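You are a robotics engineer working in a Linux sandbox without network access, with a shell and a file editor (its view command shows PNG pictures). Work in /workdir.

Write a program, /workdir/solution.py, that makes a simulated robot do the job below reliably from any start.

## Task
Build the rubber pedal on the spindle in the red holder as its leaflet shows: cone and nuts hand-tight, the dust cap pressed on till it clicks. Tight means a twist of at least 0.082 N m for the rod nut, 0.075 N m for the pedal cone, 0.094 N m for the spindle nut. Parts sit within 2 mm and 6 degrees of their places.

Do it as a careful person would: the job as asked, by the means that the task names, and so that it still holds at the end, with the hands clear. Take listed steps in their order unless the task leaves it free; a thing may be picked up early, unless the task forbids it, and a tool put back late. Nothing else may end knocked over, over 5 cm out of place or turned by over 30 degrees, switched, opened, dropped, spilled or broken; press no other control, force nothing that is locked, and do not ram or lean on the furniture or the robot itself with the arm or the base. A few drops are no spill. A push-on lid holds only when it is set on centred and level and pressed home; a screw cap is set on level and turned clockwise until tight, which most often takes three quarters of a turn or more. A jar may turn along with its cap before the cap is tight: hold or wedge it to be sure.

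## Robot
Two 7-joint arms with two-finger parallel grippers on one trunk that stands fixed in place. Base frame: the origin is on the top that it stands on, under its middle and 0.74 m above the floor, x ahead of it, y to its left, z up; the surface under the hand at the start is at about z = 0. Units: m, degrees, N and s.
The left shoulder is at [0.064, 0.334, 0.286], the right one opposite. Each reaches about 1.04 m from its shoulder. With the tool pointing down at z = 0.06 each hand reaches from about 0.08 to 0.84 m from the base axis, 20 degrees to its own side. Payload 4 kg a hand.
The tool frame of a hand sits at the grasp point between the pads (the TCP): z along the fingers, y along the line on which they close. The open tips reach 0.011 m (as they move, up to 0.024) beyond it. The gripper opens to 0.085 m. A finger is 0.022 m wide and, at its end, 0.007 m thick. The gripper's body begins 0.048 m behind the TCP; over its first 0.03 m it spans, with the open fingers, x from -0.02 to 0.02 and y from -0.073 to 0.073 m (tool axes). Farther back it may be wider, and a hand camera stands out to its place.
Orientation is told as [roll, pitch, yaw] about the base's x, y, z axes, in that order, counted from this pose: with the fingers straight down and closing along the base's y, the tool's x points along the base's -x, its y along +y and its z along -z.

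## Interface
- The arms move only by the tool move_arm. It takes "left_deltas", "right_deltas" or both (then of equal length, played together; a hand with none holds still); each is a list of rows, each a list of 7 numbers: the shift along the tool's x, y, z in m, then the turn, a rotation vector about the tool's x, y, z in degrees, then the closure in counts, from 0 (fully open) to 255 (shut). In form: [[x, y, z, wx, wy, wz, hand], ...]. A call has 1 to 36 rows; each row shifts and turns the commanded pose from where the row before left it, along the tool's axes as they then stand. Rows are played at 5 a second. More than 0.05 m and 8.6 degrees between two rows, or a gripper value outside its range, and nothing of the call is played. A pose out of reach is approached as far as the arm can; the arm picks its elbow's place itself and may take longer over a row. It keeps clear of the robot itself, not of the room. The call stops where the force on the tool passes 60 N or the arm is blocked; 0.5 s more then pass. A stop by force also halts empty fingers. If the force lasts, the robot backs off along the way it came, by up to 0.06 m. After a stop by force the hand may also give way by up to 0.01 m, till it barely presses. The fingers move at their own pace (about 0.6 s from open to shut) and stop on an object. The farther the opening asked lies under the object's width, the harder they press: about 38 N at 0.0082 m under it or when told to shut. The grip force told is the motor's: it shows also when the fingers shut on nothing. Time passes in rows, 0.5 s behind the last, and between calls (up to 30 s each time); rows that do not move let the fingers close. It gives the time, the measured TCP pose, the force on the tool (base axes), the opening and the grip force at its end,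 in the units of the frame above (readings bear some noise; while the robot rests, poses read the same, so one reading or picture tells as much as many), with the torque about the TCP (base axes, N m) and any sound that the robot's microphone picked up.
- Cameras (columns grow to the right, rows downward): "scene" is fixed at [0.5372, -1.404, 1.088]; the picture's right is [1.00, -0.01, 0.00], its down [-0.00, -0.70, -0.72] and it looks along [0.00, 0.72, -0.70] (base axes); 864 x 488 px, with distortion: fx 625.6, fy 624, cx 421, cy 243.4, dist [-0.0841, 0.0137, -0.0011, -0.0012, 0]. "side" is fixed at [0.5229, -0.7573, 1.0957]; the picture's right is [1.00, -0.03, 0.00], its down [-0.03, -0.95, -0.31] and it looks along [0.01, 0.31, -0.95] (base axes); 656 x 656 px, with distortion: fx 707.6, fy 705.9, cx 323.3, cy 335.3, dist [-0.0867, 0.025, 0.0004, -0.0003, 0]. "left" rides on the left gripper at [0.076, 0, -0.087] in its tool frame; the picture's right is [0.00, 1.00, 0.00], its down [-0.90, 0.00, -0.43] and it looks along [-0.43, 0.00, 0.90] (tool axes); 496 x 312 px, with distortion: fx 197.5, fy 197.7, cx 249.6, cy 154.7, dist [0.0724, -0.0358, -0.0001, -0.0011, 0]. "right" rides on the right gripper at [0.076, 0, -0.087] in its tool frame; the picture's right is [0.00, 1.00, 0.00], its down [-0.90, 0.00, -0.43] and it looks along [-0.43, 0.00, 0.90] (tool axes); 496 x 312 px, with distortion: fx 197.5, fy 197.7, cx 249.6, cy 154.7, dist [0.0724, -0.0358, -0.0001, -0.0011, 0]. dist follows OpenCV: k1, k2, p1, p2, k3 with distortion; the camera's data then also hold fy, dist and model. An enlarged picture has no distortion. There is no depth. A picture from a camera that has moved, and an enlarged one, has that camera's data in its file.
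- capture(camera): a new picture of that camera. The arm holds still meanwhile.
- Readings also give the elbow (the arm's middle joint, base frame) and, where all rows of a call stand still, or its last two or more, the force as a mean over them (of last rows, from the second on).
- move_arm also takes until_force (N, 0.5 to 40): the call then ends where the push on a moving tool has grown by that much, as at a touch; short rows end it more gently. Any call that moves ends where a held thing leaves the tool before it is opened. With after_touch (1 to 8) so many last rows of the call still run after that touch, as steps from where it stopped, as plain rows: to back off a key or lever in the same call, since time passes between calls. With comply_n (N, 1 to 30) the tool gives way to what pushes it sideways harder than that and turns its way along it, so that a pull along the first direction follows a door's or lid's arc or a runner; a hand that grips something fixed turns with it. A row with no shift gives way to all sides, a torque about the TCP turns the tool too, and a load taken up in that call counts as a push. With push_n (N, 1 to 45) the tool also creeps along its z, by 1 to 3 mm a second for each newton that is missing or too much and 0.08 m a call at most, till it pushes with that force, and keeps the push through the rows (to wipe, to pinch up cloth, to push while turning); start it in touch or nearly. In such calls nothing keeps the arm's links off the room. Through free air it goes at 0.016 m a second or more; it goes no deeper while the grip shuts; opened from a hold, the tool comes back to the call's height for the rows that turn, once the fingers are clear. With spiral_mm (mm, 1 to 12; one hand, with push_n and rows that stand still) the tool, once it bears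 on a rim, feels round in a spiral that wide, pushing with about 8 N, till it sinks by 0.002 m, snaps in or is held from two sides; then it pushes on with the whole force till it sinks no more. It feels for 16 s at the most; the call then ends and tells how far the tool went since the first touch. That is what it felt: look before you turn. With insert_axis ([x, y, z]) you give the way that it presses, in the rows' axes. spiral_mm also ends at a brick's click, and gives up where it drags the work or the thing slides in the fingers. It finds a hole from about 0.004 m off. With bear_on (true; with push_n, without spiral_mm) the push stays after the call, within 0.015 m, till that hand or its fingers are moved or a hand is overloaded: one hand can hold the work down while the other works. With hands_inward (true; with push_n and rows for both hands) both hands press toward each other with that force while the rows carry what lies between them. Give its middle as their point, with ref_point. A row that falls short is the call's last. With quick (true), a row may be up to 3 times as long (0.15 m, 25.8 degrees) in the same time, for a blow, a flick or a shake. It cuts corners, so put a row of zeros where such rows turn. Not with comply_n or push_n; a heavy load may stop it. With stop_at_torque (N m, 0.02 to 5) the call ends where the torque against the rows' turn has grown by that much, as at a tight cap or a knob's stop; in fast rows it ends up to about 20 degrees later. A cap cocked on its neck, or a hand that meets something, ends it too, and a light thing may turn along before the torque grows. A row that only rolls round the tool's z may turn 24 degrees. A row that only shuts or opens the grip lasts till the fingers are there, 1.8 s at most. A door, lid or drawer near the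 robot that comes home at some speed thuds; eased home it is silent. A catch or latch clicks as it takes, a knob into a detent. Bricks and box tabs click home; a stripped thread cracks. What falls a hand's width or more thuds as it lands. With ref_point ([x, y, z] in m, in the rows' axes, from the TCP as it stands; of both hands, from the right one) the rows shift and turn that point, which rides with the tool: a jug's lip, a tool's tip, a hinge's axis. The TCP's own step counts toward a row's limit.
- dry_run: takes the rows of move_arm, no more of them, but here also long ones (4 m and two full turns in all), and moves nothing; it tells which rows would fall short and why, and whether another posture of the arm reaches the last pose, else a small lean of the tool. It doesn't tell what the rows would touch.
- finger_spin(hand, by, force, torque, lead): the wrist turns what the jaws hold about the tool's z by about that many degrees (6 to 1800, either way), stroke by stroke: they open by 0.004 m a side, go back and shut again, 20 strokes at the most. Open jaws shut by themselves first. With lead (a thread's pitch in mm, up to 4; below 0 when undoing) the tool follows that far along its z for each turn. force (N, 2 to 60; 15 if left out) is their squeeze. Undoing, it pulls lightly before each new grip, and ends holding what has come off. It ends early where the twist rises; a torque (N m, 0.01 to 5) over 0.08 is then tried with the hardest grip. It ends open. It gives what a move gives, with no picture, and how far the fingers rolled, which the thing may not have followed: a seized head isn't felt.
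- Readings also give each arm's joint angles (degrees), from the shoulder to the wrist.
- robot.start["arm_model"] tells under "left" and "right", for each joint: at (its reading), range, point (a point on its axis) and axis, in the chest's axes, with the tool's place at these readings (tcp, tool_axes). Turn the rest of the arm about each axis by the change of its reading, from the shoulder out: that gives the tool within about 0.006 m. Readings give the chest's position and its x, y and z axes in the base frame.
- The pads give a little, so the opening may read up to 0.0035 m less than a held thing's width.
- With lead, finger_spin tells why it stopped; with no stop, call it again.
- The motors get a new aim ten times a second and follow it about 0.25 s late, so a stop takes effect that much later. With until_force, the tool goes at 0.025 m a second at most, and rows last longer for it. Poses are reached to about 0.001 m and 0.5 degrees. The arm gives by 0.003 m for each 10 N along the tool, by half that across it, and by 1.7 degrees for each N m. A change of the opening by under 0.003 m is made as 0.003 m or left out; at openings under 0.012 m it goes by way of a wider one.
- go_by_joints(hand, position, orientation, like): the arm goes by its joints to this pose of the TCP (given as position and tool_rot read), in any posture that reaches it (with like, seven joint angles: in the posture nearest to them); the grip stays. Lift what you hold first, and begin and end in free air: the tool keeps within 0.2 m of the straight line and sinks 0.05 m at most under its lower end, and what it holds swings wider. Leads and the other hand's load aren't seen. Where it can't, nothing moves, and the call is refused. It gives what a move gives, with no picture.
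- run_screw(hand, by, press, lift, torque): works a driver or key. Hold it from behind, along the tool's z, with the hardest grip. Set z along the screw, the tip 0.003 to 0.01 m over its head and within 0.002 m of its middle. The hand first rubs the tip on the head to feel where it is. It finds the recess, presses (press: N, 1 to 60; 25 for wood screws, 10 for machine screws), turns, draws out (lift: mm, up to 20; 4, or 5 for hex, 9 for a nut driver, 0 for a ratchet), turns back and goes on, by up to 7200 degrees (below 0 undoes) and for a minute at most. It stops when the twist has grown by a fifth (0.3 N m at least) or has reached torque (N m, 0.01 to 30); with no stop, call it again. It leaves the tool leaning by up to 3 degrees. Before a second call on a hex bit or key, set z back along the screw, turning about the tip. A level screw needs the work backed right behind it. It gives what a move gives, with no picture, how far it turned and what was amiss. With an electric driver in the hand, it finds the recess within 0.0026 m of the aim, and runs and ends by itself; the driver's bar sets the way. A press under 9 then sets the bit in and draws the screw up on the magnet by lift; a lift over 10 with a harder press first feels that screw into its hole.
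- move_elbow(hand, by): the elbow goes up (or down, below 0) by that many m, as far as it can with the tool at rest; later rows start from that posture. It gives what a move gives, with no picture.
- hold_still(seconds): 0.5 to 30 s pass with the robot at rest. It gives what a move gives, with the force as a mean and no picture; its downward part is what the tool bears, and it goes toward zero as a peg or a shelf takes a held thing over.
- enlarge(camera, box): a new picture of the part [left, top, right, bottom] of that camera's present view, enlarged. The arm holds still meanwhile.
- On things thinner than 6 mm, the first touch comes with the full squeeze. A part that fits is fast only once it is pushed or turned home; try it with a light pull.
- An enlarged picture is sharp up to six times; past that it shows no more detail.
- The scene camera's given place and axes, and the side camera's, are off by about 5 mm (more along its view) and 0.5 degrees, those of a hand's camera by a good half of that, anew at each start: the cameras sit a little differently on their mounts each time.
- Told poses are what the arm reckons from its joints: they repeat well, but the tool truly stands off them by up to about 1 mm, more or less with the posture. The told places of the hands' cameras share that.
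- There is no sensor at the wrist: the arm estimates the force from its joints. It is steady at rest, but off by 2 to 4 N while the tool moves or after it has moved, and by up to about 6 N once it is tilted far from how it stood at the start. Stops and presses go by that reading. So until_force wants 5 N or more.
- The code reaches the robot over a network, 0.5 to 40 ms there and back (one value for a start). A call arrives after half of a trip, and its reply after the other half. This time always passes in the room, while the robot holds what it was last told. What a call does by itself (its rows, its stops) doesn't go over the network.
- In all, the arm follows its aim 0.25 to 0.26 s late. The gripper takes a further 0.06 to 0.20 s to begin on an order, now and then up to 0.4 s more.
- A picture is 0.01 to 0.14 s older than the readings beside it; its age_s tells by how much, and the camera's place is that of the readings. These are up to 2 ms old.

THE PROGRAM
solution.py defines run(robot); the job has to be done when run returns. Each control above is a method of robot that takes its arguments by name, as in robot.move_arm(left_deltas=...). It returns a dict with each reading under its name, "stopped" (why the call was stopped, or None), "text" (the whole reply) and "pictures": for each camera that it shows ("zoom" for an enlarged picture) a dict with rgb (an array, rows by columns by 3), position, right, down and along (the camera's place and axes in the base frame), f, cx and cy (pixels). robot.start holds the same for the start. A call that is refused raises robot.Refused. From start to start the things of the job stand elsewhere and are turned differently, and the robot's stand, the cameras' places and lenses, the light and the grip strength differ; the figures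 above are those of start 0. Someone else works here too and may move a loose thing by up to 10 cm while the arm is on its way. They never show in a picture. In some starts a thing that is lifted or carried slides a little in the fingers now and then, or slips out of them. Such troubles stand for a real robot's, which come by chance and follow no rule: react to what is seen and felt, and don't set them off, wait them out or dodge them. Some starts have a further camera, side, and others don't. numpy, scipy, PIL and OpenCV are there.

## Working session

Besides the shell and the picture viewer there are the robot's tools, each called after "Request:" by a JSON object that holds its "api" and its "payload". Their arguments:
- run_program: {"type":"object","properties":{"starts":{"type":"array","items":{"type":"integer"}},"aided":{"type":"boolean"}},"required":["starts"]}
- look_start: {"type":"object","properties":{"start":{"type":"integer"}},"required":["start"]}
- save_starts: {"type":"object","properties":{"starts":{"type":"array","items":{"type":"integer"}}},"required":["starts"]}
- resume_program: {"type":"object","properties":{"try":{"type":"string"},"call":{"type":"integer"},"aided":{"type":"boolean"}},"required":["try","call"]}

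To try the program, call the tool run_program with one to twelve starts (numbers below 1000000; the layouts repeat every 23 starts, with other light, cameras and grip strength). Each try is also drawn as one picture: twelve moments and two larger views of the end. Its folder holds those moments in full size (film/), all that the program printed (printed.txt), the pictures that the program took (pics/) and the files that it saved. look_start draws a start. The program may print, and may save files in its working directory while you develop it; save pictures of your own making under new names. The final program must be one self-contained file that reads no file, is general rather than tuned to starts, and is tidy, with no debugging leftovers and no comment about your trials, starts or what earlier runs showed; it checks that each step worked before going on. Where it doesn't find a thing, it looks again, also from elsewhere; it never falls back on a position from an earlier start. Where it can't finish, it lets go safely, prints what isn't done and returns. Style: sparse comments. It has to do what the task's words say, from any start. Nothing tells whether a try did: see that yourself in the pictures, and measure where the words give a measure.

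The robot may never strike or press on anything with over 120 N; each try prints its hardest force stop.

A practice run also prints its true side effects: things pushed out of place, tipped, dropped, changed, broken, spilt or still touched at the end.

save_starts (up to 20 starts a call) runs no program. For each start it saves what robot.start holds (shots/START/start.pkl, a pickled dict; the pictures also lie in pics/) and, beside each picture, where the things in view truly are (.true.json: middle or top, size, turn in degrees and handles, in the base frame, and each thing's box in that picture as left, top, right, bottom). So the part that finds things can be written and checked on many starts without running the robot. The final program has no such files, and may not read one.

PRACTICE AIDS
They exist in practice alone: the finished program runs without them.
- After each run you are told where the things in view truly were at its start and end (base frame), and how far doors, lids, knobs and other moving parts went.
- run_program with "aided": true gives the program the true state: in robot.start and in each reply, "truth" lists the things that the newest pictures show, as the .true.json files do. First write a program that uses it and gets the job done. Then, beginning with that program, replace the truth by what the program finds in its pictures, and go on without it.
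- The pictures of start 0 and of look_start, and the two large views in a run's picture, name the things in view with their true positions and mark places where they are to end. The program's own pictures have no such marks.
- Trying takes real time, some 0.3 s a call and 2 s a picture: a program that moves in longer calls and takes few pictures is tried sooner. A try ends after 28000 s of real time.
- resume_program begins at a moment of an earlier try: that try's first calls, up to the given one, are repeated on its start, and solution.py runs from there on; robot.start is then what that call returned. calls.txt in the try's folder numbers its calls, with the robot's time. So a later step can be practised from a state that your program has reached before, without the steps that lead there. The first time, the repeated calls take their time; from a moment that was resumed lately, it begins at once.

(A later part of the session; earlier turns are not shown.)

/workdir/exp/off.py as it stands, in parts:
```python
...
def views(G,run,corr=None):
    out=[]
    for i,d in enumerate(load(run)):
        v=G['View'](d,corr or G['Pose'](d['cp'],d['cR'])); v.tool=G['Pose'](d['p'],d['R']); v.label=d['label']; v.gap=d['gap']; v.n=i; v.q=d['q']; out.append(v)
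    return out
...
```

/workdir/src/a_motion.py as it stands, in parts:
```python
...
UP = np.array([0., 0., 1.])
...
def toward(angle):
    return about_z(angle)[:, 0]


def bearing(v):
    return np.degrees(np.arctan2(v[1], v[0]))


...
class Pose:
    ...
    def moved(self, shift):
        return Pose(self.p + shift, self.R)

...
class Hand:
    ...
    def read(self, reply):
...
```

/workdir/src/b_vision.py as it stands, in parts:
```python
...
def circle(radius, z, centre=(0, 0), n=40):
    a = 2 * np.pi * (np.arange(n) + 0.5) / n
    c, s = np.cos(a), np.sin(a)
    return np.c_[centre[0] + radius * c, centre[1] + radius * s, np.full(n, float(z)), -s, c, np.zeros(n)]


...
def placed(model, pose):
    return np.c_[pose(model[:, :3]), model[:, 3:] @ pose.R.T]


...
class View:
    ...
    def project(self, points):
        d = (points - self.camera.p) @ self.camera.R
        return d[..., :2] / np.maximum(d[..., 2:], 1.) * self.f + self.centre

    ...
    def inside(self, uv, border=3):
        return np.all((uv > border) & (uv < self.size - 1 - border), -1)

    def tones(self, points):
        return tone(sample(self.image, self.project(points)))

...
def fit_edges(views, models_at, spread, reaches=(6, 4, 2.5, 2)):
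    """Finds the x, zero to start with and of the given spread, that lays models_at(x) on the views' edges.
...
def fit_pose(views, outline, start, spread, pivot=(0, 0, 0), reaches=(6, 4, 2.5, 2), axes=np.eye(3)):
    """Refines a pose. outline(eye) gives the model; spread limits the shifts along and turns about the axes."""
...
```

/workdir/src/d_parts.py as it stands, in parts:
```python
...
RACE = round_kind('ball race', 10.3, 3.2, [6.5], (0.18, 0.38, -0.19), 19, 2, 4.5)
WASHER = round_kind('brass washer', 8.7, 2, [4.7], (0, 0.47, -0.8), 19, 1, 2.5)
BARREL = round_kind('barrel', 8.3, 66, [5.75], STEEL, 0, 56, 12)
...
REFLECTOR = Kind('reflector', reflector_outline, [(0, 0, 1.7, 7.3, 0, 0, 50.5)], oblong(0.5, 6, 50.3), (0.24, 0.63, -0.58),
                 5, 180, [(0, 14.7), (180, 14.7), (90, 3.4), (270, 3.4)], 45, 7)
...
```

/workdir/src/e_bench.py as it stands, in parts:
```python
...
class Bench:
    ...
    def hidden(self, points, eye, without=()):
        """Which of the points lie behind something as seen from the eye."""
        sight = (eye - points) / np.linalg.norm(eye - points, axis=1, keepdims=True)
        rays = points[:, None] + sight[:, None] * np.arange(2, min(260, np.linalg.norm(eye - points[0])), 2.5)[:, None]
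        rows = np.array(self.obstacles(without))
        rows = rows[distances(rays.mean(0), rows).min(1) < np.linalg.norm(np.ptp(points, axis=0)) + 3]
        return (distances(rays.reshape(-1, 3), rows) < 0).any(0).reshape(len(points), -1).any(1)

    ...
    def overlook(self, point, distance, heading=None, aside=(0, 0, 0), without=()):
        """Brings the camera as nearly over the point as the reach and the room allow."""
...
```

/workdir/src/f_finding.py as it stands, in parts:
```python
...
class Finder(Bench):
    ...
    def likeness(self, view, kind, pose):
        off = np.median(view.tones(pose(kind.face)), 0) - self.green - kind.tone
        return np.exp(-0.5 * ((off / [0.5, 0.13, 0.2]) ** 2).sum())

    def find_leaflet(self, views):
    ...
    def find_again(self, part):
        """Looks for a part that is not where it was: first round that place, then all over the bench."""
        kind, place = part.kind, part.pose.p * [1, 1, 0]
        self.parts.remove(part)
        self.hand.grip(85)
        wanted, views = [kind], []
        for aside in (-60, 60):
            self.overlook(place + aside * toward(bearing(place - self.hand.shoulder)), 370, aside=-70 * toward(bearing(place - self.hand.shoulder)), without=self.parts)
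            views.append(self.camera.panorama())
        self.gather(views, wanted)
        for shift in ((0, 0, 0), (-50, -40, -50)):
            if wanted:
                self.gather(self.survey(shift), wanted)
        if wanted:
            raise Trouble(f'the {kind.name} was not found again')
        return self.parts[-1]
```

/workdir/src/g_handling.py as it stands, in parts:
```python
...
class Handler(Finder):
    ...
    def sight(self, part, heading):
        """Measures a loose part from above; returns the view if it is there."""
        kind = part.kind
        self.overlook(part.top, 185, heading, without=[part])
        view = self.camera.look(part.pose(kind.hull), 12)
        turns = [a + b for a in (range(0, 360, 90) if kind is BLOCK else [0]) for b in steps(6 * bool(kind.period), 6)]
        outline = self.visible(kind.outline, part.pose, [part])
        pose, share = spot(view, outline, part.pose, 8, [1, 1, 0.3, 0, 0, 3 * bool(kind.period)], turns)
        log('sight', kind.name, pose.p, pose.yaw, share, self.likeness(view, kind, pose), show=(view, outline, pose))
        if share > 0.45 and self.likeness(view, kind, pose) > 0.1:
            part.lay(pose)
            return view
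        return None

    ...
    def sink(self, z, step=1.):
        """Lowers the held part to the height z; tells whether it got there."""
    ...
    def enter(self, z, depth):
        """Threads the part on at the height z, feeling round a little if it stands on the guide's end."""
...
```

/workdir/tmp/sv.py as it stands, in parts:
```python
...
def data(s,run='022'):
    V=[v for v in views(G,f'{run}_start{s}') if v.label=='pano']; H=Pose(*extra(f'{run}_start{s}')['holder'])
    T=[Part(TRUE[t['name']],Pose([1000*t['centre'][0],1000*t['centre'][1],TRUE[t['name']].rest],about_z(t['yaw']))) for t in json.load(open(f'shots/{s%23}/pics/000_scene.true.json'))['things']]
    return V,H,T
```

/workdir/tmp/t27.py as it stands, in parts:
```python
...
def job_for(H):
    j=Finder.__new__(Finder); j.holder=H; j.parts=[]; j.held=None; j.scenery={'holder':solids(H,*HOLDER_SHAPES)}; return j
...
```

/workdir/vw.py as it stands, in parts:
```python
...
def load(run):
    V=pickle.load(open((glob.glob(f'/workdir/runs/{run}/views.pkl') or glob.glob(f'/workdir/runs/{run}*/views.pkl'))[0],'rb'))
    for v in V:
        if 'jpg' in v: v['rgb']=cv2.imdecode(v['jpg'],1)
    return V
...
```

```bash
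cd /workdir && cat src/h_building.py exp/dev.py exp/full.py dv.sh lg.sh vw.py exp/off.py
```

```text
TWIST = 0.16
THREAD_STARTS = {ROD_NUT: 116., CONE: 117.5, SPINDLE_NUT: 135.8}


class Builder(Handler):
    """Takes the leaflet's steps, and checks each one."""

    def fitted(self, kind):
        return [part for part in self.parts if part.kind is kind and part.fitted]

    def on_spindle(self, z):
        return Place(self.holder.moved(z * UP), SPINDLE_TOP, SPINDLE, self.holder)

    def on_rod(self, side, z):
        plate = self.fitted(INNER_PLATE)[0].pose
        out = self.holder.R @ about_z(side)
        rod = max((plate([x, 0, 0]) for x in (-ROD, ROD)), key=lambda foot: foot @ out[:, 0])
        return Place(Pose([*rod[:2], self.holder.p[2] + z], out), 38 + ROD_TOP, ROD_END, Pose(rod, out))

    def in_slot(self, side):
        block = max((part.pose for part in self.fitted(BLOCK)), key=lambda pose: pose.p @ toward(self.holder.yaw + side))
        return Place(block @ Pose([9.2, 0, 15]), 107, block_top_outline, block)

    def over_rods(self):
        plate = self.fitted(INNER_PLATE)[0].pose
        return Place(plate.moved(69 * UP), SPINDLE_TOP, rods_outline, plate)

    def steps(self):
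        """Each step: the kind of part, what gives its place, and what sets it there."""
        sides = (0, 180)
        return [(SEAL, lambda: self.on_spindle(30), self.slide_on),
                (RACE, lambda: self.on_spindle(34), self.slide_on),
                (INNER_PLATE, lambda: self.on_spindle(38), self.slide_on),
                (BARREL, lambda: self.on_spindle(41), self.slide_on),
                *((BLOCK, lambda side=side: self.on_rod(side, 41), self.slide_on) for side in sides),
                *((REFLECTOR, lambda side=side: self.in_slot(side), self.slot_in) for side in sides),
                (OUTER_PLATE, self.over_rods, self.lay_on),
                *((ROD_NUT, lambda side=side: self.on_rod(side, 110), self.screw_on) for side in sides),
                (CUP, lambda: self.on_spindle(107), self.slide_on),
                (RACE, lambda: self.on_spindle(112.7), self.slide_on),
                (CONE, lambda: self.on_spindle(114.7), self.screw_on),
                (WASHER, lambda: self.on_spindle(128.2), self.slide_on),
                (SPINDLE_NUT, lambda: self.on_spindle(130.2), self.screw_on),
                (CAP, lambda: self.on_spindle(112), self.press_on)]

    def seat(self, z, above):
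        """Lowers the threaded part and lets it go; if it hangs short of its seat, it is worked in first."""
        hand = self.hand
        if self.height() > z + above + 8:
            self.sink(z + above + 4, 3)
        self.sink(z + above - 2 * (above == 0))
        if self.height() > z + above + 1.8:
            middle = hand.aim - 2 * UP
            hand.play([row for a in range(0, 721, 45) for row in hand.rows(middle + 1.3 * toward(a), hand.angles, 5)]
                      + hand.rows(middle, hand.angles, 5), until_force=12)
            self.sink(z + above - 2 * (above == 0))
        self.let_go()

    def slide_on(self, place):
        pose, above = self.bring(place)
        self.enter(place.entry, min(6, place.entry - (pose.p - self.holder.p)[2] - above))
        self.seat((pose.p - self.holder.p)[2], above)
        return pose

    def slot_in(self, place):
        """The reflector comes down outside the slot's back and is then drawn in behind the lips."""
        pose, above = self.bring(place)
        out = place.guide.R[:, 0]
        self.sink(105)
        self.hand.shift(-2 * out, 1)
        self.sink(99)
        if self.height() > 101.5:
            raise Trouble('the reflector does not go in')
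        self.hand.shift(out - UP, 1)
        self.sink(56 + above, 2)
        self.let_go()
        return pose.moved(-out)

    def lay_on(self, place):
        pose, above = self.bring(place)
        self.sink(127, 3)
        self.hand.settle(pose.moved(18 * UP) @ self.grip.inverse())
        self.enter(38 + ROD_TOP, 6)
        self.seat(107, above)
        return pose

    def screw_on(self, place):
        part, start = self.held, THREAD_STARTS[self.held.kind]
        pose, above = self.bring(place)
        seat = (pose.p - self.holder.p)[2]
        self.enter(place.entry, min(6, place.entry - start + 1))
        self.seat(max(start, seat + above), 0)
        self.tighten(part, pose, start - seat)
        return pose

    def tighten(self, part, pose, turns):
        """Runs the part down its thread, of 1 mm a turn, with the hand upright, till it is tight."""
        hand, kind = self.hand, part.kind
        ahead = bearing(pose.p - hand.shoulder)
        heading, width = min(kind.holds, key=lambda hold: abs(wrap(pose.yaw + hold[0] - ahead - 45)))
        tool = pose @ grip_for(kind, heading, width, 0).inverse()
        hand.grip(width + 8)
        self.travel(tool.moved((turns + 14) * UP))
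        hand.settle(tool.moved((turns + 14) * UP))
        start, angles, rolled, stops = hand.aim - 14 * UP, hand.angles, 0., 0
        for _ in range(int(turns) + 6):
            hand.play(hand.rows(start - min(rolled / 360, turns) * UP, angles, 3) + hand.rest(1))
            reply = hand.read(self.robot.finger_spin(hand=hand.side, by=720, lead=1., torque=TWIST))
            hand.sync()
            log('spin', reply['fingers rolled'], reply['strokes'], reply['stopped'], hand.pose.p - tool.p, hand.angles - angles, hand.gap)
            rolled += reply['fingers rolled']
            stops = stops + 1 if 'torque' in str(reply['stopped']) else 0
            if stops == 2:
                break
        hand.play(hand.rows(hand.aim + 2 * UP, vec(hand.angles[0], 0, 0), 3))
        self.rise()
        if stops < 2:
            raise Trouble(f'the {kind.name} does not come tight')

    def press_on(self, place):
        hand = self.hand
        pose, above = self.bring(place)
        hand.heard = ''
        self.enter(118, 5) if self.sink(123, 3) else None
        self.seat(113, 0)
        hand.grip(0)
        tool = Pose(pose.p + (CAP.height + tip_reach(0) + 8) * UP, attitude([bearing(pose.p - hand.shoulder), 0, 0]))
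        self.travel(tool)
        for force in (22, 38):
            if 'snap' not in hand.heard and 'click' not in hand.heard:
                hand.shift(-(tool.p[2] - hand.aim[2] + 25) * UP, 1, until_force=force)
                log('press', hand.force, hand.pose.p - tool.p, hand.heard)
                hand.move(tool)
        self.rise()
        if 'snap' not in hand.heard and 'click' not in hand.heard:
            raise Trouble('the dust cap did not click')
        return pose

    def inspect(self, part, seat):
        """Measures a part on the pedal, from above and aslant; tells whether it sits at its seat."""
        kind, views = part.kind, []
        part.pose = seat
        self.hand.grip(85)
        for aside in (0, -95):
            self.overlook(seat.p * [1, 1, 0] + 150 * UP, 130, self.holder.yaw + 90 * (aside > 0) + 45, aside * self.holder.R[:, 1], self.parts)
            views.append(self.camera.look(np.vstack([seat(kind.hull), part.top + 12 * UP]), 6))
        outline = self.visible(rods_outline if kind is INNER_PLATE else kind.outline, seat, [part])
        turning = 3 * bool(kind.period)
        pose, _ = spot(views[0], outline, seat, 3, [1, 1, 0, 0, 0, turning], steps(30 if kind.period == 60 else 2 * turning, 6))
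        pose, _ = search(views[1], outline, [pose], lattice([0], [0], np.arange(-3, 14, 0.4)), 1.5)
        pose, share = fit_pose(views, outline, pose, [1, 1, 2, 0, 0, turning])
        off = pose.p - seat.p
        log('inspect', kind.name, off, wrap(pose.yaw - seat.yaw), share, show=(views[0], outline, pose))
        log('inspect2', show=(views[1], outline, pose))
        part.pose = Pose([*pose.p[:2], seat.p[2]], pose.R)
        return share > 0.3 and np.linalg.norm(off[:2]) < 2.5 and abs(off[2]) < 2

    def take_step(self, kind, place, action):
        if not self.held:
            self.fetch(kind, place.seat)
        part = self.held
        pose = action(place)
        part.fitted = True
        if not self.inspect(part, pose):
            log('INSPECT FAILED', kind.name, loud=True)

    def recover(self):
        self.hand.wait()
        self.hand.sync()
        if self.held and not self.holding():
            self.held.pose, self.held = Pose((self.hand.pose @ self.grip).p * [1, 1, 0]), None
        if not self.held:
            self.hand.grip(self.hand.gap + 6)
        self.rise()


import pickle, time, sys, os
np.set_printoptions(suppress=True,precision=2,linewidth=200)
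VIEWS=[]; SHOWN=[]; LABEL=['']; CALLS=[0]; ROBOT=[None]
def _recorded(f):
    def g(self,*a,**k):
        v=f(self,*a,**k); v.label=LABEL[0]; v.gap=self.hand.gap; v.q=self.hand.joints
        VIEWS.append(dict(jpg=cv2.imencode('.jpg',v.rgb,[1,97,cv2.IMWRITE_JPEG_SAMPLING_FACTOR,cv2.IMWRITE_JPEG_SAMPLING_FACTOR_444])[1],f=v.f,cx=v.centre[0],cy=v.centre[1],position=v.told.p/1000,right=v.told.R[:,0],down=v.told.R[:,1],along=v.told.R[:,2],label=v.label,gap=v.gap,q=v.q,p=self.hand.pose.p,R=self.hand.pose.R,cp=self.correction.p,cR=self.correction.R))
        v.n=len(VIEWS)-1; VIEWS[-1]['truth']=getattr(self.hand.robot,'seen',None) if 'seen' in self.hand.robot.__dict__ else None; VIEWS[-1]['call']=CALLS[0]
        return v
    return g
Camera.look=_recorded(Camera.look); Camera.panorama=_recorded(Camera.panorama)
LOG=open('log.txt','w')
def log(*a,show=None,loud=False):
    t=' '.join(f'{x:.2f}' if isinstance(x,(float,np.floating)) else str(x) for x in a)
    if show:
        v,o,p=show; VIEWS[v.n]['label']+=' '+str(a[0]); VIEWS[v.n]['pose']=(p.p,p.R); t+=f' #{v.n}'
        VIEWS[v.n]['model']=v.project(placed(o(p.inverse()(v.camera.p)),p)[:,:3])
    LOG.write(f'[{CALLS[0]}] {t}\n'); LOG.flush()
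    if loud: print(t)
def dump(**k):
    pickle.dump(VIEWS,open('views.pkl','wb')); pickle.dump(k,open('extra.pkl','wb'))
class Counted:
    def __init__(s,r): s.r=r; s.start=r.start; s.Refused=r.Refused; s.truth={}; s.last=None; ROBOT[0]=s
    def __getattr__(s,n):
        f=getattr(s.r,n)
        def g(**k):
            CALLS[0]+=1; o=f(**k); s.last=o if 'time_s' in o else s.last
            if o.get('heard'): log('HEARD',o['heard'])
            if o.get('stopped') and n!='finger_spin' and 'push on the tool' not in o['stopped']: log('STOPPED',n,o['stopped'])
            if 'truth' in o and n=='enlarge':
                for t in o['truth']: s.truth.setdefault(t['name'],[]).append((CALLS[0],t['centre'],t['yaw'],t['tilt']))
                if VIEWS is not None: s.seen=o['truth']
            return o
        return g
KINDS={k.name:k for k in list(globals().values()) if isinstance(k,Kind)}
def pk(p): return None if p is None else (p.p,p.R)
def save(job,name):
    pickle.dump(dict(calls=CALLS[0],corr=pk(job.camera.correction),holder=pk(job.holder),scenery=job.scenery,parts=[(p.kind.name,pk(p.pose),p.fitted,p.support) for p in job.parts],green=job.green,
      held=job.parts.index(job.held) if job.held else None,grip=pk(job.grip),width=getattr(job,'width',0),aim=job.hand.aim,angles=job.hand.angles,count=job.hand.count,
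      start={k:v for k,v in job.robot.start.items()}),open(f'state_{name}.pkl','wb'))
    log('SAVED',name,'call',CALLS[0])
def restore(cls,robot,path):
    s=pickle.load(open('/workdir/runs/'+path,'rb')); now=robot.start; robot.start=s['start']; job=cls(robot); CALLS[0]=s['calls']
    job.hand.read(now if 'right_position' in now else robot.hold_still(seconds=0.5)); job.hand.aim,job.hand.angles,job.hand.count=s['aim'],s['angles'],s['count']
    job.camera.correction=Pose(*s['corr']); job.holder=Pose(*s['holder']); job.scenery=s['scenery']; job.width=s['width']
    job.green=s['green']
    for n,p,f,sup in s['parts']:
        job.parts.append(Part(KINDS[n],Pose(*p))); job.parts[-1].fitted=f; job.parts[-1].support=sup
    if s['held'] is not None: job.held=job.parts[s['held']]; job.grip=Pose(*s['grip'])
    return job
TRUE={'dust seal':SEAL,'pedal ball race':RACE,'inner plate':INNER_PLATE,'pedal barrel':BARREL,'tread block':BLOCK,'pedal reflector':REFLECTOR,'outer plate':OUTER_PLATE,'race cup':CUP,'brass washer':WASHER,'rod nut':ROD_NUT,'pedal cone':CONE,'spindle nut':SPINDLE_NUT}
def from_truth(job):
    for t in job.robot.start['truth']:
        k=TRUE.get(t['name'])
        if k: job.parts.append(Part(k,Pose([1000*t['centre'][0],1000*t['centre'][1],k.rest],about_z(t['yaw']))))
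def snap(job,name,cam='scene',half=110,z=80):
    c=job.robot.start['pictures'][cam]; d=np.c_[c['right'],c['down'],c['along']].T@(job.holder.p+[0,0,z]-1000*np.array(c['position']))
    u=d[:2]/d[2]*c['f']+[c['cx'],c['cy']]; h=half/d[2]*c['f']
    o=job.robot.enlarge(camera=cam,box=[float(x) for x in (u[0]-h,u[1]-h,u[0]+h,u[1]+h)])
    cv2.imwrite(f'snap_{name}.png',o['pictures']['zoom']['rgb'][...,::-1])
    for t in o.get('truth',[]):
        q=job.holder.inverse()(1000*np.array(t['centre']))
        if np.linalg.norm(q[:2])<50 and (q[2]>100 or "all" in name): log('  true',t['name'],q.round(1),t['foot_top_z'],'yaw',wrap(t['yaw']-job.holder.yaw),'tilt',t['tilt'])
def brief(o): return ' | '.join(l for l in o['text'].splitlines() if not l.startswith(('left_','chest','right_joint','right_elbow','right_pos','right_tool','right_ft','truth')))
RESUME=None
def run(robot):
    import traceback
    robot=Counted(robot); job=restore(Builder,robot,RESUME) if RESUME else Builder(robot)
    try:
        if not RESUME:
            job.park_left_hand(); job.find_holder(); job.calibrate()
            log('cal',job.camera.correction.p,job.holder.p,job.holder.yaw); LABEL[0]='pano'
            job.take_stock(); save(job,'0')
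        for i,(kind,place,action) in enumerate(job.steps()):
            if i<sum(p.fitted for p in job.parts): continue
            LABEL[0]=f'{i} {kind.name}'; log('=== STEP',i,kind.name,time.process_time())
            for attempt in range(3):
                try: job.take_step(kind,place(),action); break
                except Trouble as e: log('TROUBLE',i,e,loud=True); job.recover()
            else: break
            save(job,i+1)
    except Exception as e: log('CRASH',traceback.format_exc(),loud=True)
    finally: dump(truth=robot.truth,holder=pk(job.holder))
#!/bin/bash
cat src/*.py exp/dev.py exp/$1.py > /workdir/solution.py; python3 -m py_compile solution.py
#!/bin/bash
# lg.sh RUN [grep-pattern]
grep -v "inspect2\|SAVED" runs/$1*/log.txt | grep -E "${2:-.}" | cut -c1-${W:-170}
import pickle,sys,cv2,numpy as np,glob
def load(run):
    V=pickle.load(open((glob.glob(f'/workdir/runs/{run}/views.pkl') or glob.glob(f'/workdir/runs/{run}*/views.pkl'))[0],'rb'))
    for v in V:
        if 'jpg' in v: v['rgb']=cv2.imdecode(v['jpg'],1)
    return V
def sheet(ims,cols,out='/workdir/tmp/m1.png',scale=1.0,labels=None):
    ims=[cv2.resize(i,None,fx=scale,fy=scale,interpolation=cv2.INTER_AREA if scale<1 else cv2.INTER_CUBIC) for i in ims]
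    h=max(i.shape[0] for i in ims); w=max(i.shape[1] for i in ims)
    M=np.zeros(((len(ims)+cols-1)//cols*h,cols*w,3),np.uint8)
    for k,i in enumerate(ims):
        i=np.ascontiguousarray(i if i.ndim==3 else np.dstack([i]*3))
        if labels: cv2.putText(i,str(labels[k]),(3,13),0,0.45,(255,255,0),1,cv2.LINE_AA)
        M[(k//cols)*h:(k//cols)*h+i.shape[0],(k%cols)*w:(k%cols)*w+i.shape[1]]=i
    cv2.imwrite(out,M[...,::-1])
def drawn(v,gamma=0.8):
    im=np.ascontiguousarray(((v['rgb']/255.)**gamma*255).astype(np.uint8))
    for u in v.get('model',[]):
        if np.abs(u).max()<2000: cv2.circle(im,(int(u[0]*16),int(u[1]*16)),10,(0,255,255),-1,cv2.LINE_AA,4)
    return im
if __name__=='__main__':
    V=load(sys.argv[1])
    if len(sys.argv)==2: print([(i,v['label']) for i,v in enumerate(V)])
    else:
        idx=[i for i in eval(sys.argv[2]) if i<len(V)]; sheet([drawn(V[i]) for i in idx],int(sys.argv[3]),scale=float(sys.argv[4]) if len(sys.argv)>4 else 1,labels=[f"{i} {V[i]['label']}" for i in idx],out=sys.argv[5] if len(sys.argv)>5 else '/workdir/tmp/m1.png')
# offline helpers
import pickle, sys, numpy as np, cv2
sys.path.insert(0,'/workdir')
from vw import sheet,load
def source(*names):
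    return ''.join(open(f'/workdir/src/{n}.py').read() for n in names)
np.set_printoptions(suppress=True,precision=2,linewidth=200)
def views(G,run,corr=None):
    out=[]
    for i,d in enumerate(load(run)):
        v=G['View'](d,corr or G['Pose'](d['cp'],d['cR'])); v.tool=G['Pose'](d['p'],d['R']); v.label=d['label']; v.gap=d['gap']; v.n=i; v.q=d['q']; out.append(v)
    return out
def extra(run): return pickle.load(open(f'/workdir/runs/{run}/extra.pkl','rb'))
def draw(v,*models,scale=1):
    im=cv2.resize(v.rgb,None,fx=scale,fy=scale,interpolation=cv2.INTER_CUBIC)
    for m,c in zip(models,[(0,255,0),(0,200,255),(255,0,255),(255,255,0)]*3):
        for u in v.project(m[:,:3]):
            u=(u+0.5)*scale-0.5
            if np.all(np.abs(u)<5000): cv2.circle(im,(int(u[0]*16),int(u[1]*16)),14,c,-1,cv2.LINE_AA,4)
    return im
```

```bash
cd /workdir && ./lg.sh 023 | tail -90; ls runs/023_start0; cat runs/023_start0/printed.txt | head -30
```

```text
[121] gap 21.30 35.30 [-0.3 -0.5 -0.5]
[123] held [ 0.18 -0.68 -0.  ] [-0.   -0.02 -0.01] 0.59 0.68 21.30 loose [ 0.14 -0.01 -0.19] 0.22 #34
[123] seat [14.81 24.92  0.01] 2
[125] target [-0.03 -0.13 -0.03] 0.00 0.96 #35
[127] held [0.05 0.82 0.  ] [-0.    0.   -0.01] 0.51 0.58 21.30 loose [ 0.28  0.21 -0.4 ] 0.21 #36
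[130] settled [-0.02  0.    0.13]
[131] sink 133.50 -> [ -0.23  -0.27 134.03] [-0.2  0.3  0.3] None
[132] sink 39.97 -> [ 1.37  0.33 39.33] [-0.9  0.8  1. ] None
[133] sink 35.97 -> [ 1.17  0.03 37.03] [-2.2 -0.3  3.5] None
[142] inspect ball race [-0.58  0.09 -1.62] 0.00 0.58 #37
[142] === STEP 2 inner plate 42.17
[144] sight inner plate [ 520.42 -260.46    3.4 ] 125.28 0.88 0.98 #39
[144] grip inner plate 4.64 [35.28 -0.   -0.  ] 64.00 room 25.00
[147] hover [ 0.07 -0.37  0.07] 0.78 #40
[147] both [ 520.57 -260.6     4.26] 124.82 0.91
[151] at [-0.44 -0.19  0.87]
[152] gap 63.50 34.30 [-0.4 -1.2  2.4]
[154] held [ 1.16 -0.01  0.  ] [ 0.01  0.01 -0.24] 0.90 0.83 63.50 loose [ 0.26 -0.09  1.24] 0.70 #41
[154] seat [44.71 -0.11  0.29] 0
[156] target [ 0.22 -0.06 -0.02] 0.00 0.88 #42
[158] held [-0.54 -0.43  0.  ] [-0.06  0.05 -0.02] 0.88 0.85 63.50 loose [ 0.04 -0.02  1.1 ] 0.45 #43
[159] settled [-0.18  0.49 -0.16]
[160] sink 133.50 -> [ -0.36   0.73 133.54] [-1.5  0.4 -0.5] None
[161] sink 41.98 -> [-0.27  0.74 40.24] [-0.1 -1.2 -0.7] None
[162] sink 35.98 -> [ 0.12  0.55 39.73] [-0.9 -1.1  4.7] None
[170] inspect inner plate [-0.52  0.49 -0.49] -0.13 0.86 #44
[170] === STEP 3 barrel 42.62
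[172] sight barrel [ 566.36 -233.74   -0.38] -0.37 0.67 1.00 #46
[172] grip barrel 0.81 [14.63 -0.   -0.  ] 16.60 room 17.22
[175] hover [ 0.09  0.24 -0.01] 0.70 #47
[175] both [ 566.4  -233.56   -0.48] -0.37 0.64
[177] at [ 0.09  0.06 -0.54]
[178] gap 16.80 34.80 [ 1.1 -1.3  1.9]
[180] held [-0.3  -0.03  0.  ] [0.12 0.11 0.  ] 0.88 0.73 16.80 loose [-0.27 -0.01  0.33] 0.20 #48
[180] seat [-15.25   0.19  -0.02] 0
[182] target [ 0.07  0.07 -0.05] 0.00 0.98 #49
[184] held [ 0.27 -0.13  0.  ] [0.05 0.11 0.  ] 0.79 0.73 16.80 loose [-0.42 -0.02  0.55] 0.22 #50
[185] settled [-0.22 -0.26  0.29]
[186] sink 133.50 -> [  0.05  -0.09 133.89] [ 0.  -0.5  1.3] None
[187] sink 44.95 -> [ 0.15 -0.29 43.59] [ 0.6 -0.9 -0.6] None
[188] sink 38.95 -> [ 0.15  0.01 40.89] [-0.4 -0.5  2.7] None
[195] inspect barrel [-0.1   0.06  0.33] 0.00 0.66 #51
[195] === STEP 4 tread block 43.27
[197] sight tread block [ 586.15 -174.54   -0.35] 3.50 0.84 0.91 #53
[197] grip tread block 3.22 [ 3.5 -0.   0. ] 24 room 25.00
[200] hover [ 0.18  0.3  -0.05] 0.80 #54
[200] both [ 586.14 -174.21   -0.67] 3.58 0.65
[206] at [-0.11 -0.52 -0.22]
[207] gap 24.00 33.30 [ 1.1 -1.4  0.7]
[209] held [-0.23 -0.06  0.  ] [-0.06 -0.11  0.21] 0.75 0.62 24.00 loose [-0.05  0.01  0.06] 0.07 #55
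[209] seat [-44.79  -0.09   0.16] 0
[211] target [-0.15  0.26 -0.02] 0.00 0.96 #56
[213] held [-0.06 -0.46 -0.  ] [-0.05  0.03  0.11] 0.75 0.55 24.00 loose [ 0.01 -0.   -0.01] 0.05 #57
[218] settled [-0.25  0.57  0.1 ]
[219] sink 115.00 -> [ 19.73 -19.55 114.7 ] [ 0.  -1.6 -0.7] None
[220] sink 44.98 -> [ 20.52 -19.93  45.5 ] [-0.8 -0.6 -0.3] None
[221] sink 38.98 -> [ 20.83 -20.15  40.6 ] [-0.4 -1.2  3.4] None
[228] inspect tread block [ 0.49 -0.96 -0.05] 0.16 0.78 #58
[228] === STEP 5 tread block 43.84
[230] sight tread block [ 634.39 -263.35   -0.34] 72.83 0.86 0.89 #60
[230] grip tread block 8.50 [-107.17    0.      0.  ] 24 room 25.00
[233] hover [0.58 0.08 0.01] 0.75 #61
[233] both [ 634.88 -263.48    0.06] 72.97 0.67
[235] at [-0.72  0.3   0.01]
[236] gap 24.00 35.30 [-0.7 -0.5  1.5]
[238] held [-0.45 -0.58  0.  ] [-0.08 -0.12  0.06] 0.68 0.45 24.00 loose [-1.75 -0.21  2.13] 0.99 #62
[238] seat [-45.23  -0.08   0.18] 0
[240] target [ 0.28 -0.16 -0.03] 0.00 0.77 #63
[242] held [0.7  0.69 0.  ] [ 0.04 -0.19 -0.05] 0.66 0.45 24.00 loose [-0.24 -0.04  0.38] 0.04 #64
[247] settled [ 0.03  0.66 -0.47]
[248] sink 115.00 -> [-20.91  21.43 115.03] [-2.5 -1.1  0.1] None
[249] sink 44.97 -> [-20.51  21.23  44.73] [-0.4 -1.   0.4] None
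[250] sink 38.97 -> [-20.13  21.14  41.23] [-1.3 -1.2  3.7] None
[257] inspect tread block [-0.42  0.55  0.  ] 0.34 0.58 #65
[257] === STEP 6 reflector 44.44
[259] sight reflector [ 747.98 -331.08    4.64] 133.16 0.63 0.00 #67
[267] TROUBLE 6 a place cannot be looked at
[272] sight reflector [ 782.8  -366.83    4.65] 133.06 0.76 0.00 #69
[280] TROUBLE 6 a place cannot be looked at
[283] CRASH Traceback (most recent call last):
  File "solution.py", line 1449, in run
    try: job.take_step(kind,place(),action); break
         ~~~~~~~~~~~~~^^^^^^^^^^^^^^^^^^^^^
  File "solution.py", line 1355, in take_step
    self.fetch(kind, place.seat)
    ~~~~~~~~~~^^^^^^^^^^^^^^^^^^
  File "solution.py", line 1060, in fetch
    part = min((part for part in self.parts if part.kind is kind and not part.fitted),
               key=lambda part: np.linalg.norm(part.pose.p - self.hand.shoulder))
ValueError: min() iterable argument is empty
calls.txt
extra.pkl
film
film.png
log.txt
pics
printed.txt
solution.py
state_0.pkl
state_1.pkl
state_2.pkl
state_3.pkl
state_4.pkl
state_5.pkl
state_6.pkl
views.pkl
TROUBLE 6 a place cannot be looked at
TROUBLE 6 a place cannot be looked at
CRASH Traceback (most recent call last):
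  File "solution.py", line 1449, in run
    try: job.take_step(kind,place(),action); break
         ~~~~~~~~~~~~~^^^^^^^^^^^^^^^^^^^^^
  File "solution.py", line 1355, in take_step
    self.fetch(kind, place.seat)
    ~~~~~~~~~~^^^^^^^^^^^^^^^^^^
  File "solution.py", line 1060, in fetch
    part = min((part for part in self.parts if part.kind is kind and not part.fitted),
               key=lambda part: np.linalg.norm(part.pose.p - self.hand.shoulder))
ValueError: min() iterable argument is empty
```

```bash
cd /workdir && cat py; cat tmp/sv.py; cat tmp/t29.py; cat tmp/t27.py; python3 vw.py 023 "[67,69,32,33,34,37]" 3 1
```

```text
#!/bin/bash
PYTHONPATH=/workdir:$PYTHONPATH exec python3 "$@"
from exp.off import *
import json,time,glob
G={'log':lambda *a,**k:None}; exec(source(*[f.split('/')[-1][:-3] for f in sorted(glob.glob('/workdir/src/*.py'))]),G); globals().update(G)
TRUE={'dust seal':SEAL,'pedal ball race':RACE,'inner plate':INNER_PLATE,'pedal barrel':BARREL,'tread block':BLOCK,'pedal reflector':REFLECTOR,'outer plate':OUTER_PLATE,'race cup':CUP,'brass washer':WASHER,'rod nut':ROD_NUT,'pedal cone':CONE,'spindle nut':SPINDLE_NUT}
STARTS=[1,2,3,4,5,6,8,11,15,18]
def data(s,run='022'):
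    V=[v for v in views(G,f'{run}_start{s}') if v.label=='pano']; H=Pose(*extra(f'{run}_start{s}')['holder'])
    T=[Part(TRUE[t['name']],Pose([1000*t['centre'][0],1000*t['centre'][1],TRUE[t['name']].rest],about_z(t['yaw']))) for t in json.load(open(f'shots/{s%23}/pics/000_scene.true.json'))['things']]
    return V,H,T
from tmp.t27 import *
for s in eval(sys.argv[1]):
    V,H,T=data(s); j=job_for(H); j.rejected=[]; t=time.time(); j.find_leaflet(V)
    wanted=[k for k,c in KIT.items() for _ in range(c)]; j.gather(V,wanted)
    e=[(min([np.linalg.norm((p.pose.p-q.pose.p)[:2]) for q in T if q.kind is p.kind],default=0),p.kind.name) for p in j.parts]
    print(s,f'{time.time()-t:.0f}s','missing',[k.name for k in wanted],max(e))
from tmp.sv import *
import sys
cv2.setNumThreads(1)
def job_for(H):
    j=Finder.__new__(Finder); j.holder=H; j.parts=[]; j.held=None; j.scenery={'holder':solids(H,*HOLDER_SHAPES)}; return j
if __name__=='__main__':
  G['log']=lambda *a,**k:print(*a,end=' ')
  for s in eval(sys.argv[1]):
    V,H,T=data(s); j=job_for(H); t=time.time(); j.find_leaflet(V); out=[]; res={}
    for kind,n in KIT.items():
        C=j.candidates(V,kind); res[kind.name]=[(p.p,p.yaw,m) for p,m in C]
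        tr=[p for p in T if p.kind is kind]
        if kind is CAP: tr=[Part(CAP,C[0][0])]
        tm=[max([(m,wrap(c.yaw-p.pose.yaw,kind.period or 1)) for c,m in C if np.linalg.norm((c.p-p.pose.p)[:2])<4],default=(0,0)) for p in tr]
        fm=max([(m,c) for c,m in C if all(np.linalg.norm((c.p-p.pose.p)[:2])>8 for p in tr)],default=(0,H),key=lambda o:o[0])
        w=min(tm)[0]
        out.append(f'{kind.name[:7]} {w:.2f}/{fm[0]:.2f}'+(f'@{H.inverse()(fm[1].p)[:2].round()}' if fm[0]>w-0.12 else '')+(' YAW' if max(abs(x[1]) for x in tm)>8 else ''))
    print(s,f'{time.time()-t:.0f}s',' | '.join(out)); pickle.dump(res,open(f'tmp/cand{s}.pkl','wb'))
```

View /workdir/tmp/m1.png

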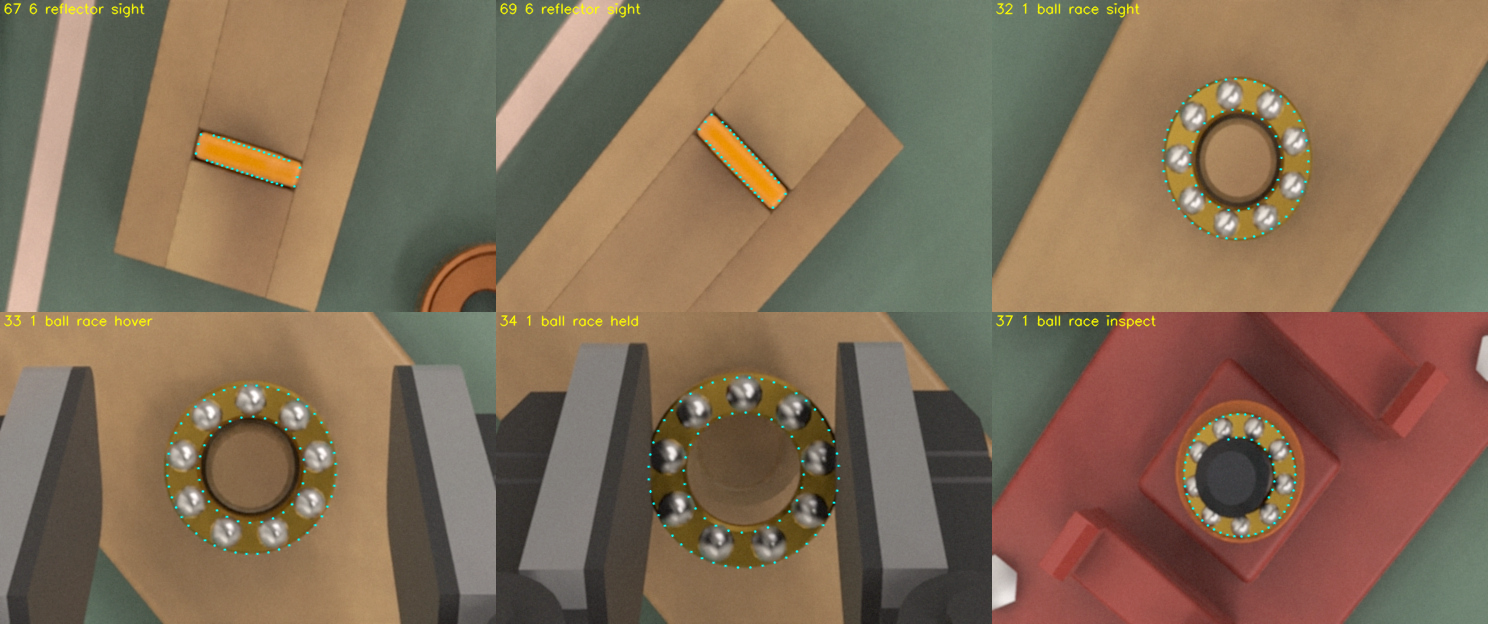

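```bash
cd /workdir && cat > tmp/t30.py <<'E'
from tmp.t27 import *
for s in STARTS:
    V,H,T=data(s); j=job_for(H); j.find_leaflet(V); out=[]
    for p in T:
        if p.kind is REFLECTOR:
            for v in V:
                if v.inside(v.project(p.pose(p.kind.face)),8).all() and not j.hidden(p.pose(p.kind.face[:1]),v.camera.p).any():
                    seen,sh=fit_pose([v],p.kind.outline,p.pose.moved(H.p[2]*UP),[1,1,.1,0,0,3],reaches=(3,2))
                    out.append(np.median(v.tones(seen(p.kind.face)),0)-j.green)
    out=np.array(out); print(s,len(out),np.median(out,0),out.min(0),out.max(0))
V=views(G,'023_start0'); D=load('023_start0')
for i in (32,33,34):
    v=V[i]; P=Pose(*D[i]['pose'])
    for z in (2.2,3.2):
        x,sh=fit_edges([v],lambda x:[placed(np.vstack([circle(10.3+x[0],z,n=48),circle(6.5+x[1],z)]),P.moved([x[2],x[3],0]))],[1,1,1,1]); print(i,z,x,sh)
E
./py tmp/t30.py
```

```text
1 4 [ 0.31  0.62 -0.49] [ 0.25  0.61 -0.49] [ 0.33  0.63 -0.47]
2 5 [ 0.24  0.63 -0.49] [ 0.22  0.59 -0.55] [ 0.28  0.63 -0.45]
3 4 [ 0.38  0.6  -0.49] [-0.07  0.56 -0.53] [ 0.42  0.64 -0.45]
4 4 [ 0.23  0.65 -0.53] [ 0.22  0.65 -0.55] [ 0.25  0.66 -0.49]
5 5 [ 0.27  0.64 -0.54] [ 0.19  0.62 -0.68] [ 0.36  0.65 -0.51]
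6 5 [ 0.28  0.58 -0.46] [ 0.25  0.56 -0.53] [ 0.42  0.59 -0.44]
8 4 [ 0.33  0.63 -0.49] [ 0.31  0.62 -0.51] [ 0.34  0.63 -0.47]
11 5 [ 0.24  0.63 -0.51] [ 0.21  0.56 -0.52] [ 0.31  0.64 -0.47]
15 4 [ 0.2   0.66 -0.89] [ 0.12  0.63 -0.92] [ 0.25  0.67 -0.66]
18 4 [ 0.19  0.6  -0.57] [ 0.02  0.54 -0.82] [ 0.3   0.64 -0.48]
32 2.2 [-0.03  0.05 -0.02 -0.33] 0.6931818181818182
32 3.2 [-0.09  0.01 -0.01 -0.34] 0.6931818181818182
33 2.2 [ 0.11 -0.1  -0.03  0.13] 0.625
33 3.2 [ 0.04 -0.14  0.   -0.06] 0.6136363636363636
34 2.2 [0.33 0.1  0.05 0.  ] 0.6931818181818182
34 3.2 [ 0.23  0.06  0.08 -0.18] 0.6477272727272727
```

```bash
cd /workdir && python3 - <<'E'
import re
def sub(f,a,b):
    s=open(f).read(); assert s.count(a)==1,(f,a,s.count(a)); open(f,'w').write(s.replace(a,b))
sub('src/f_finding.py',"off = np.median(view.tones(pose(kind.face)), 0) - self.green - kind.tone","off = np.maximum(np.median(view.tones(pose(kind.face)), 0) - self.green, [-9, -9, -0.7]) - kind.tone")
sub('src/d_parts.py',"(0, 0.47, -0.8)","(0, 0.47, -0.7)")
sub('src/g_handling.py',"share > 0.45 and self.likeness(view, kind, pose) > 0.1","share > 0.38 and self.likeness(view, kind, pose) > 0.03")
sub('src/f_finding.py',"self.overlook(place + aside * toward(bearing(place - self.hand.shoulder)), 370, aside=-70 * toward(bearing(place - self.hand.shoulder)), without=self.parts)","self.overlook(place + aside * out + 70 * UP, 300, aside=-70 * out, without=self.parts)")
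sub('src/f_finding.py',"        self.parts.remove(part)\n","        out = toward(bearing(place - self.hand.shoulder))\n        self.parts.remove(part)\n")
sub('src/h_building.py',"        self.enter(118, 5) if self.sink(123, 3) else None\n","        self.sink(123, 3)\n        self.enter(118, 5)\n")
E
cat > tmp/sub.py <<'E'
def sub(f,a,b,n=1):
    f='/workdir/'+f; s=open(f).read(); assert s.count(a)==n,(f,a,s.count(a)); open(f,'w').write(s.replace(a,b))
E
sed -i "1s/.*/RESUME='023_start0\/state_6.pkl'/" exp/full.py && ./dv.sh full && sed -n 255,259p runs/023_start0/calls.txt | cut -c1-200
```

```text
255 387.0 s enlarge
256 389.4 s move_arm
257 389.4 s enlarge
258 391.4 s move_arm
259 391.4 s enlarge
```

Request:
{"api": "resume_program", "payload": {"try": "023_start0", "call": 257, "aided": true}}

```text
start 0: the program ran to its end; ended at 1286 s after 302 calls; force stops 0; side effects: none; picture: runs/024_start0/film.png
truly, at the start (base frame, m): dust seal middle [0.404, -0.333, 0.021], turned -36.0 degrees; pedal ball race middle [0.438, -0.358, 0.021], turned -36.0 degrees; inner plate middle [0.521, -0.26, 0.043], turned -55.0 degrees; pedal barrel middle [0.567, -0.233, 0.033], turned -3.0 degrees; tread block middle [0.587, -0.174, 0.033], turned 4.0 degrees; tread block middle [0.635, -0.262, 0.033], turned 73.0 degrees; pedal reflector middle [0.748, -0.331, 0.031], turned -46.0 degrees; pedal reflector middle [0.783, -0.366, 0.031], turned -46.0 degrees; outer plate middle [0.863, -0.455, 0.014], turned -45.0 degrees; race cup middle [0.703, -0.356, 0.005], turned -46.0 degrees; pedal ball race middle [0.472, -0.382, 0.021], turned -36.0 degrees; brass washer middle [0.506, -0.407, 0.02], turned -36.0 degrees; rod nut middle [0.488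, -0.534, 0.004], turned 63.0 degrees; rod nut middle [0.842, -0.503, 0.004], turned 98.0 degrees; pedal cone middle [0.836, -0.632, 0.007], turned -120.0 degrees; spindle nut middle [0.74, -0.51, 0.004], turned -163.0 degrees
truly, at the end (base frame, m): dust seal middle [0.658, -0.389, 0.032], turned -173.0 degrees; pedal ball race middle [0.658, -0.389, 0.036], turned 52.0 degrees; inner plate middle [0.657, -0.389, 0.077], turned -45.0 degrees; pedal barrel middle [0.658, -0.389, 0.074], turned -31.0 degrees; tread block middle [0.679, -0.41, 0.074], turned -45.0 degrees; tread block middle [0.636, -0.368, 0.074], turned 137.0 degrees; pedal reflector middle [0.684, -0.415, 0.081], turned -45.0 degrees; pedal reflector middle [0.631, -0.364, 0.081], turned -43.0 degrees; outer plate middle [0.658, -0.389, 0.109], turned -45.0 degrees; race cup middle [0.658, -0.389, 0.112], turned 58.0 degrees; pedal ball race middle [0.658, -0.389, 0.114], turned -40.0 degrees; brass washer middle [0.506, -0.407, 0.02], turned -36.0 degrees; rod nut middle [0.678, -0.41, 0.114], turned 35.0 degrees; rod nut middle [0.637, -0.369, 0.114], turned 88.0 degrees; pedal cone middle [0.658, -0.389, 0.121], turned -104.0 degrees; spindle nut middle [0.74, -0.51, 0.004], turned -163.0 degrees
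TROUBLE 14 a place cannot be looked at
TROUBLE 14 a place cannot be looked at
TROUBLE 14 a place cannot be looked at
```

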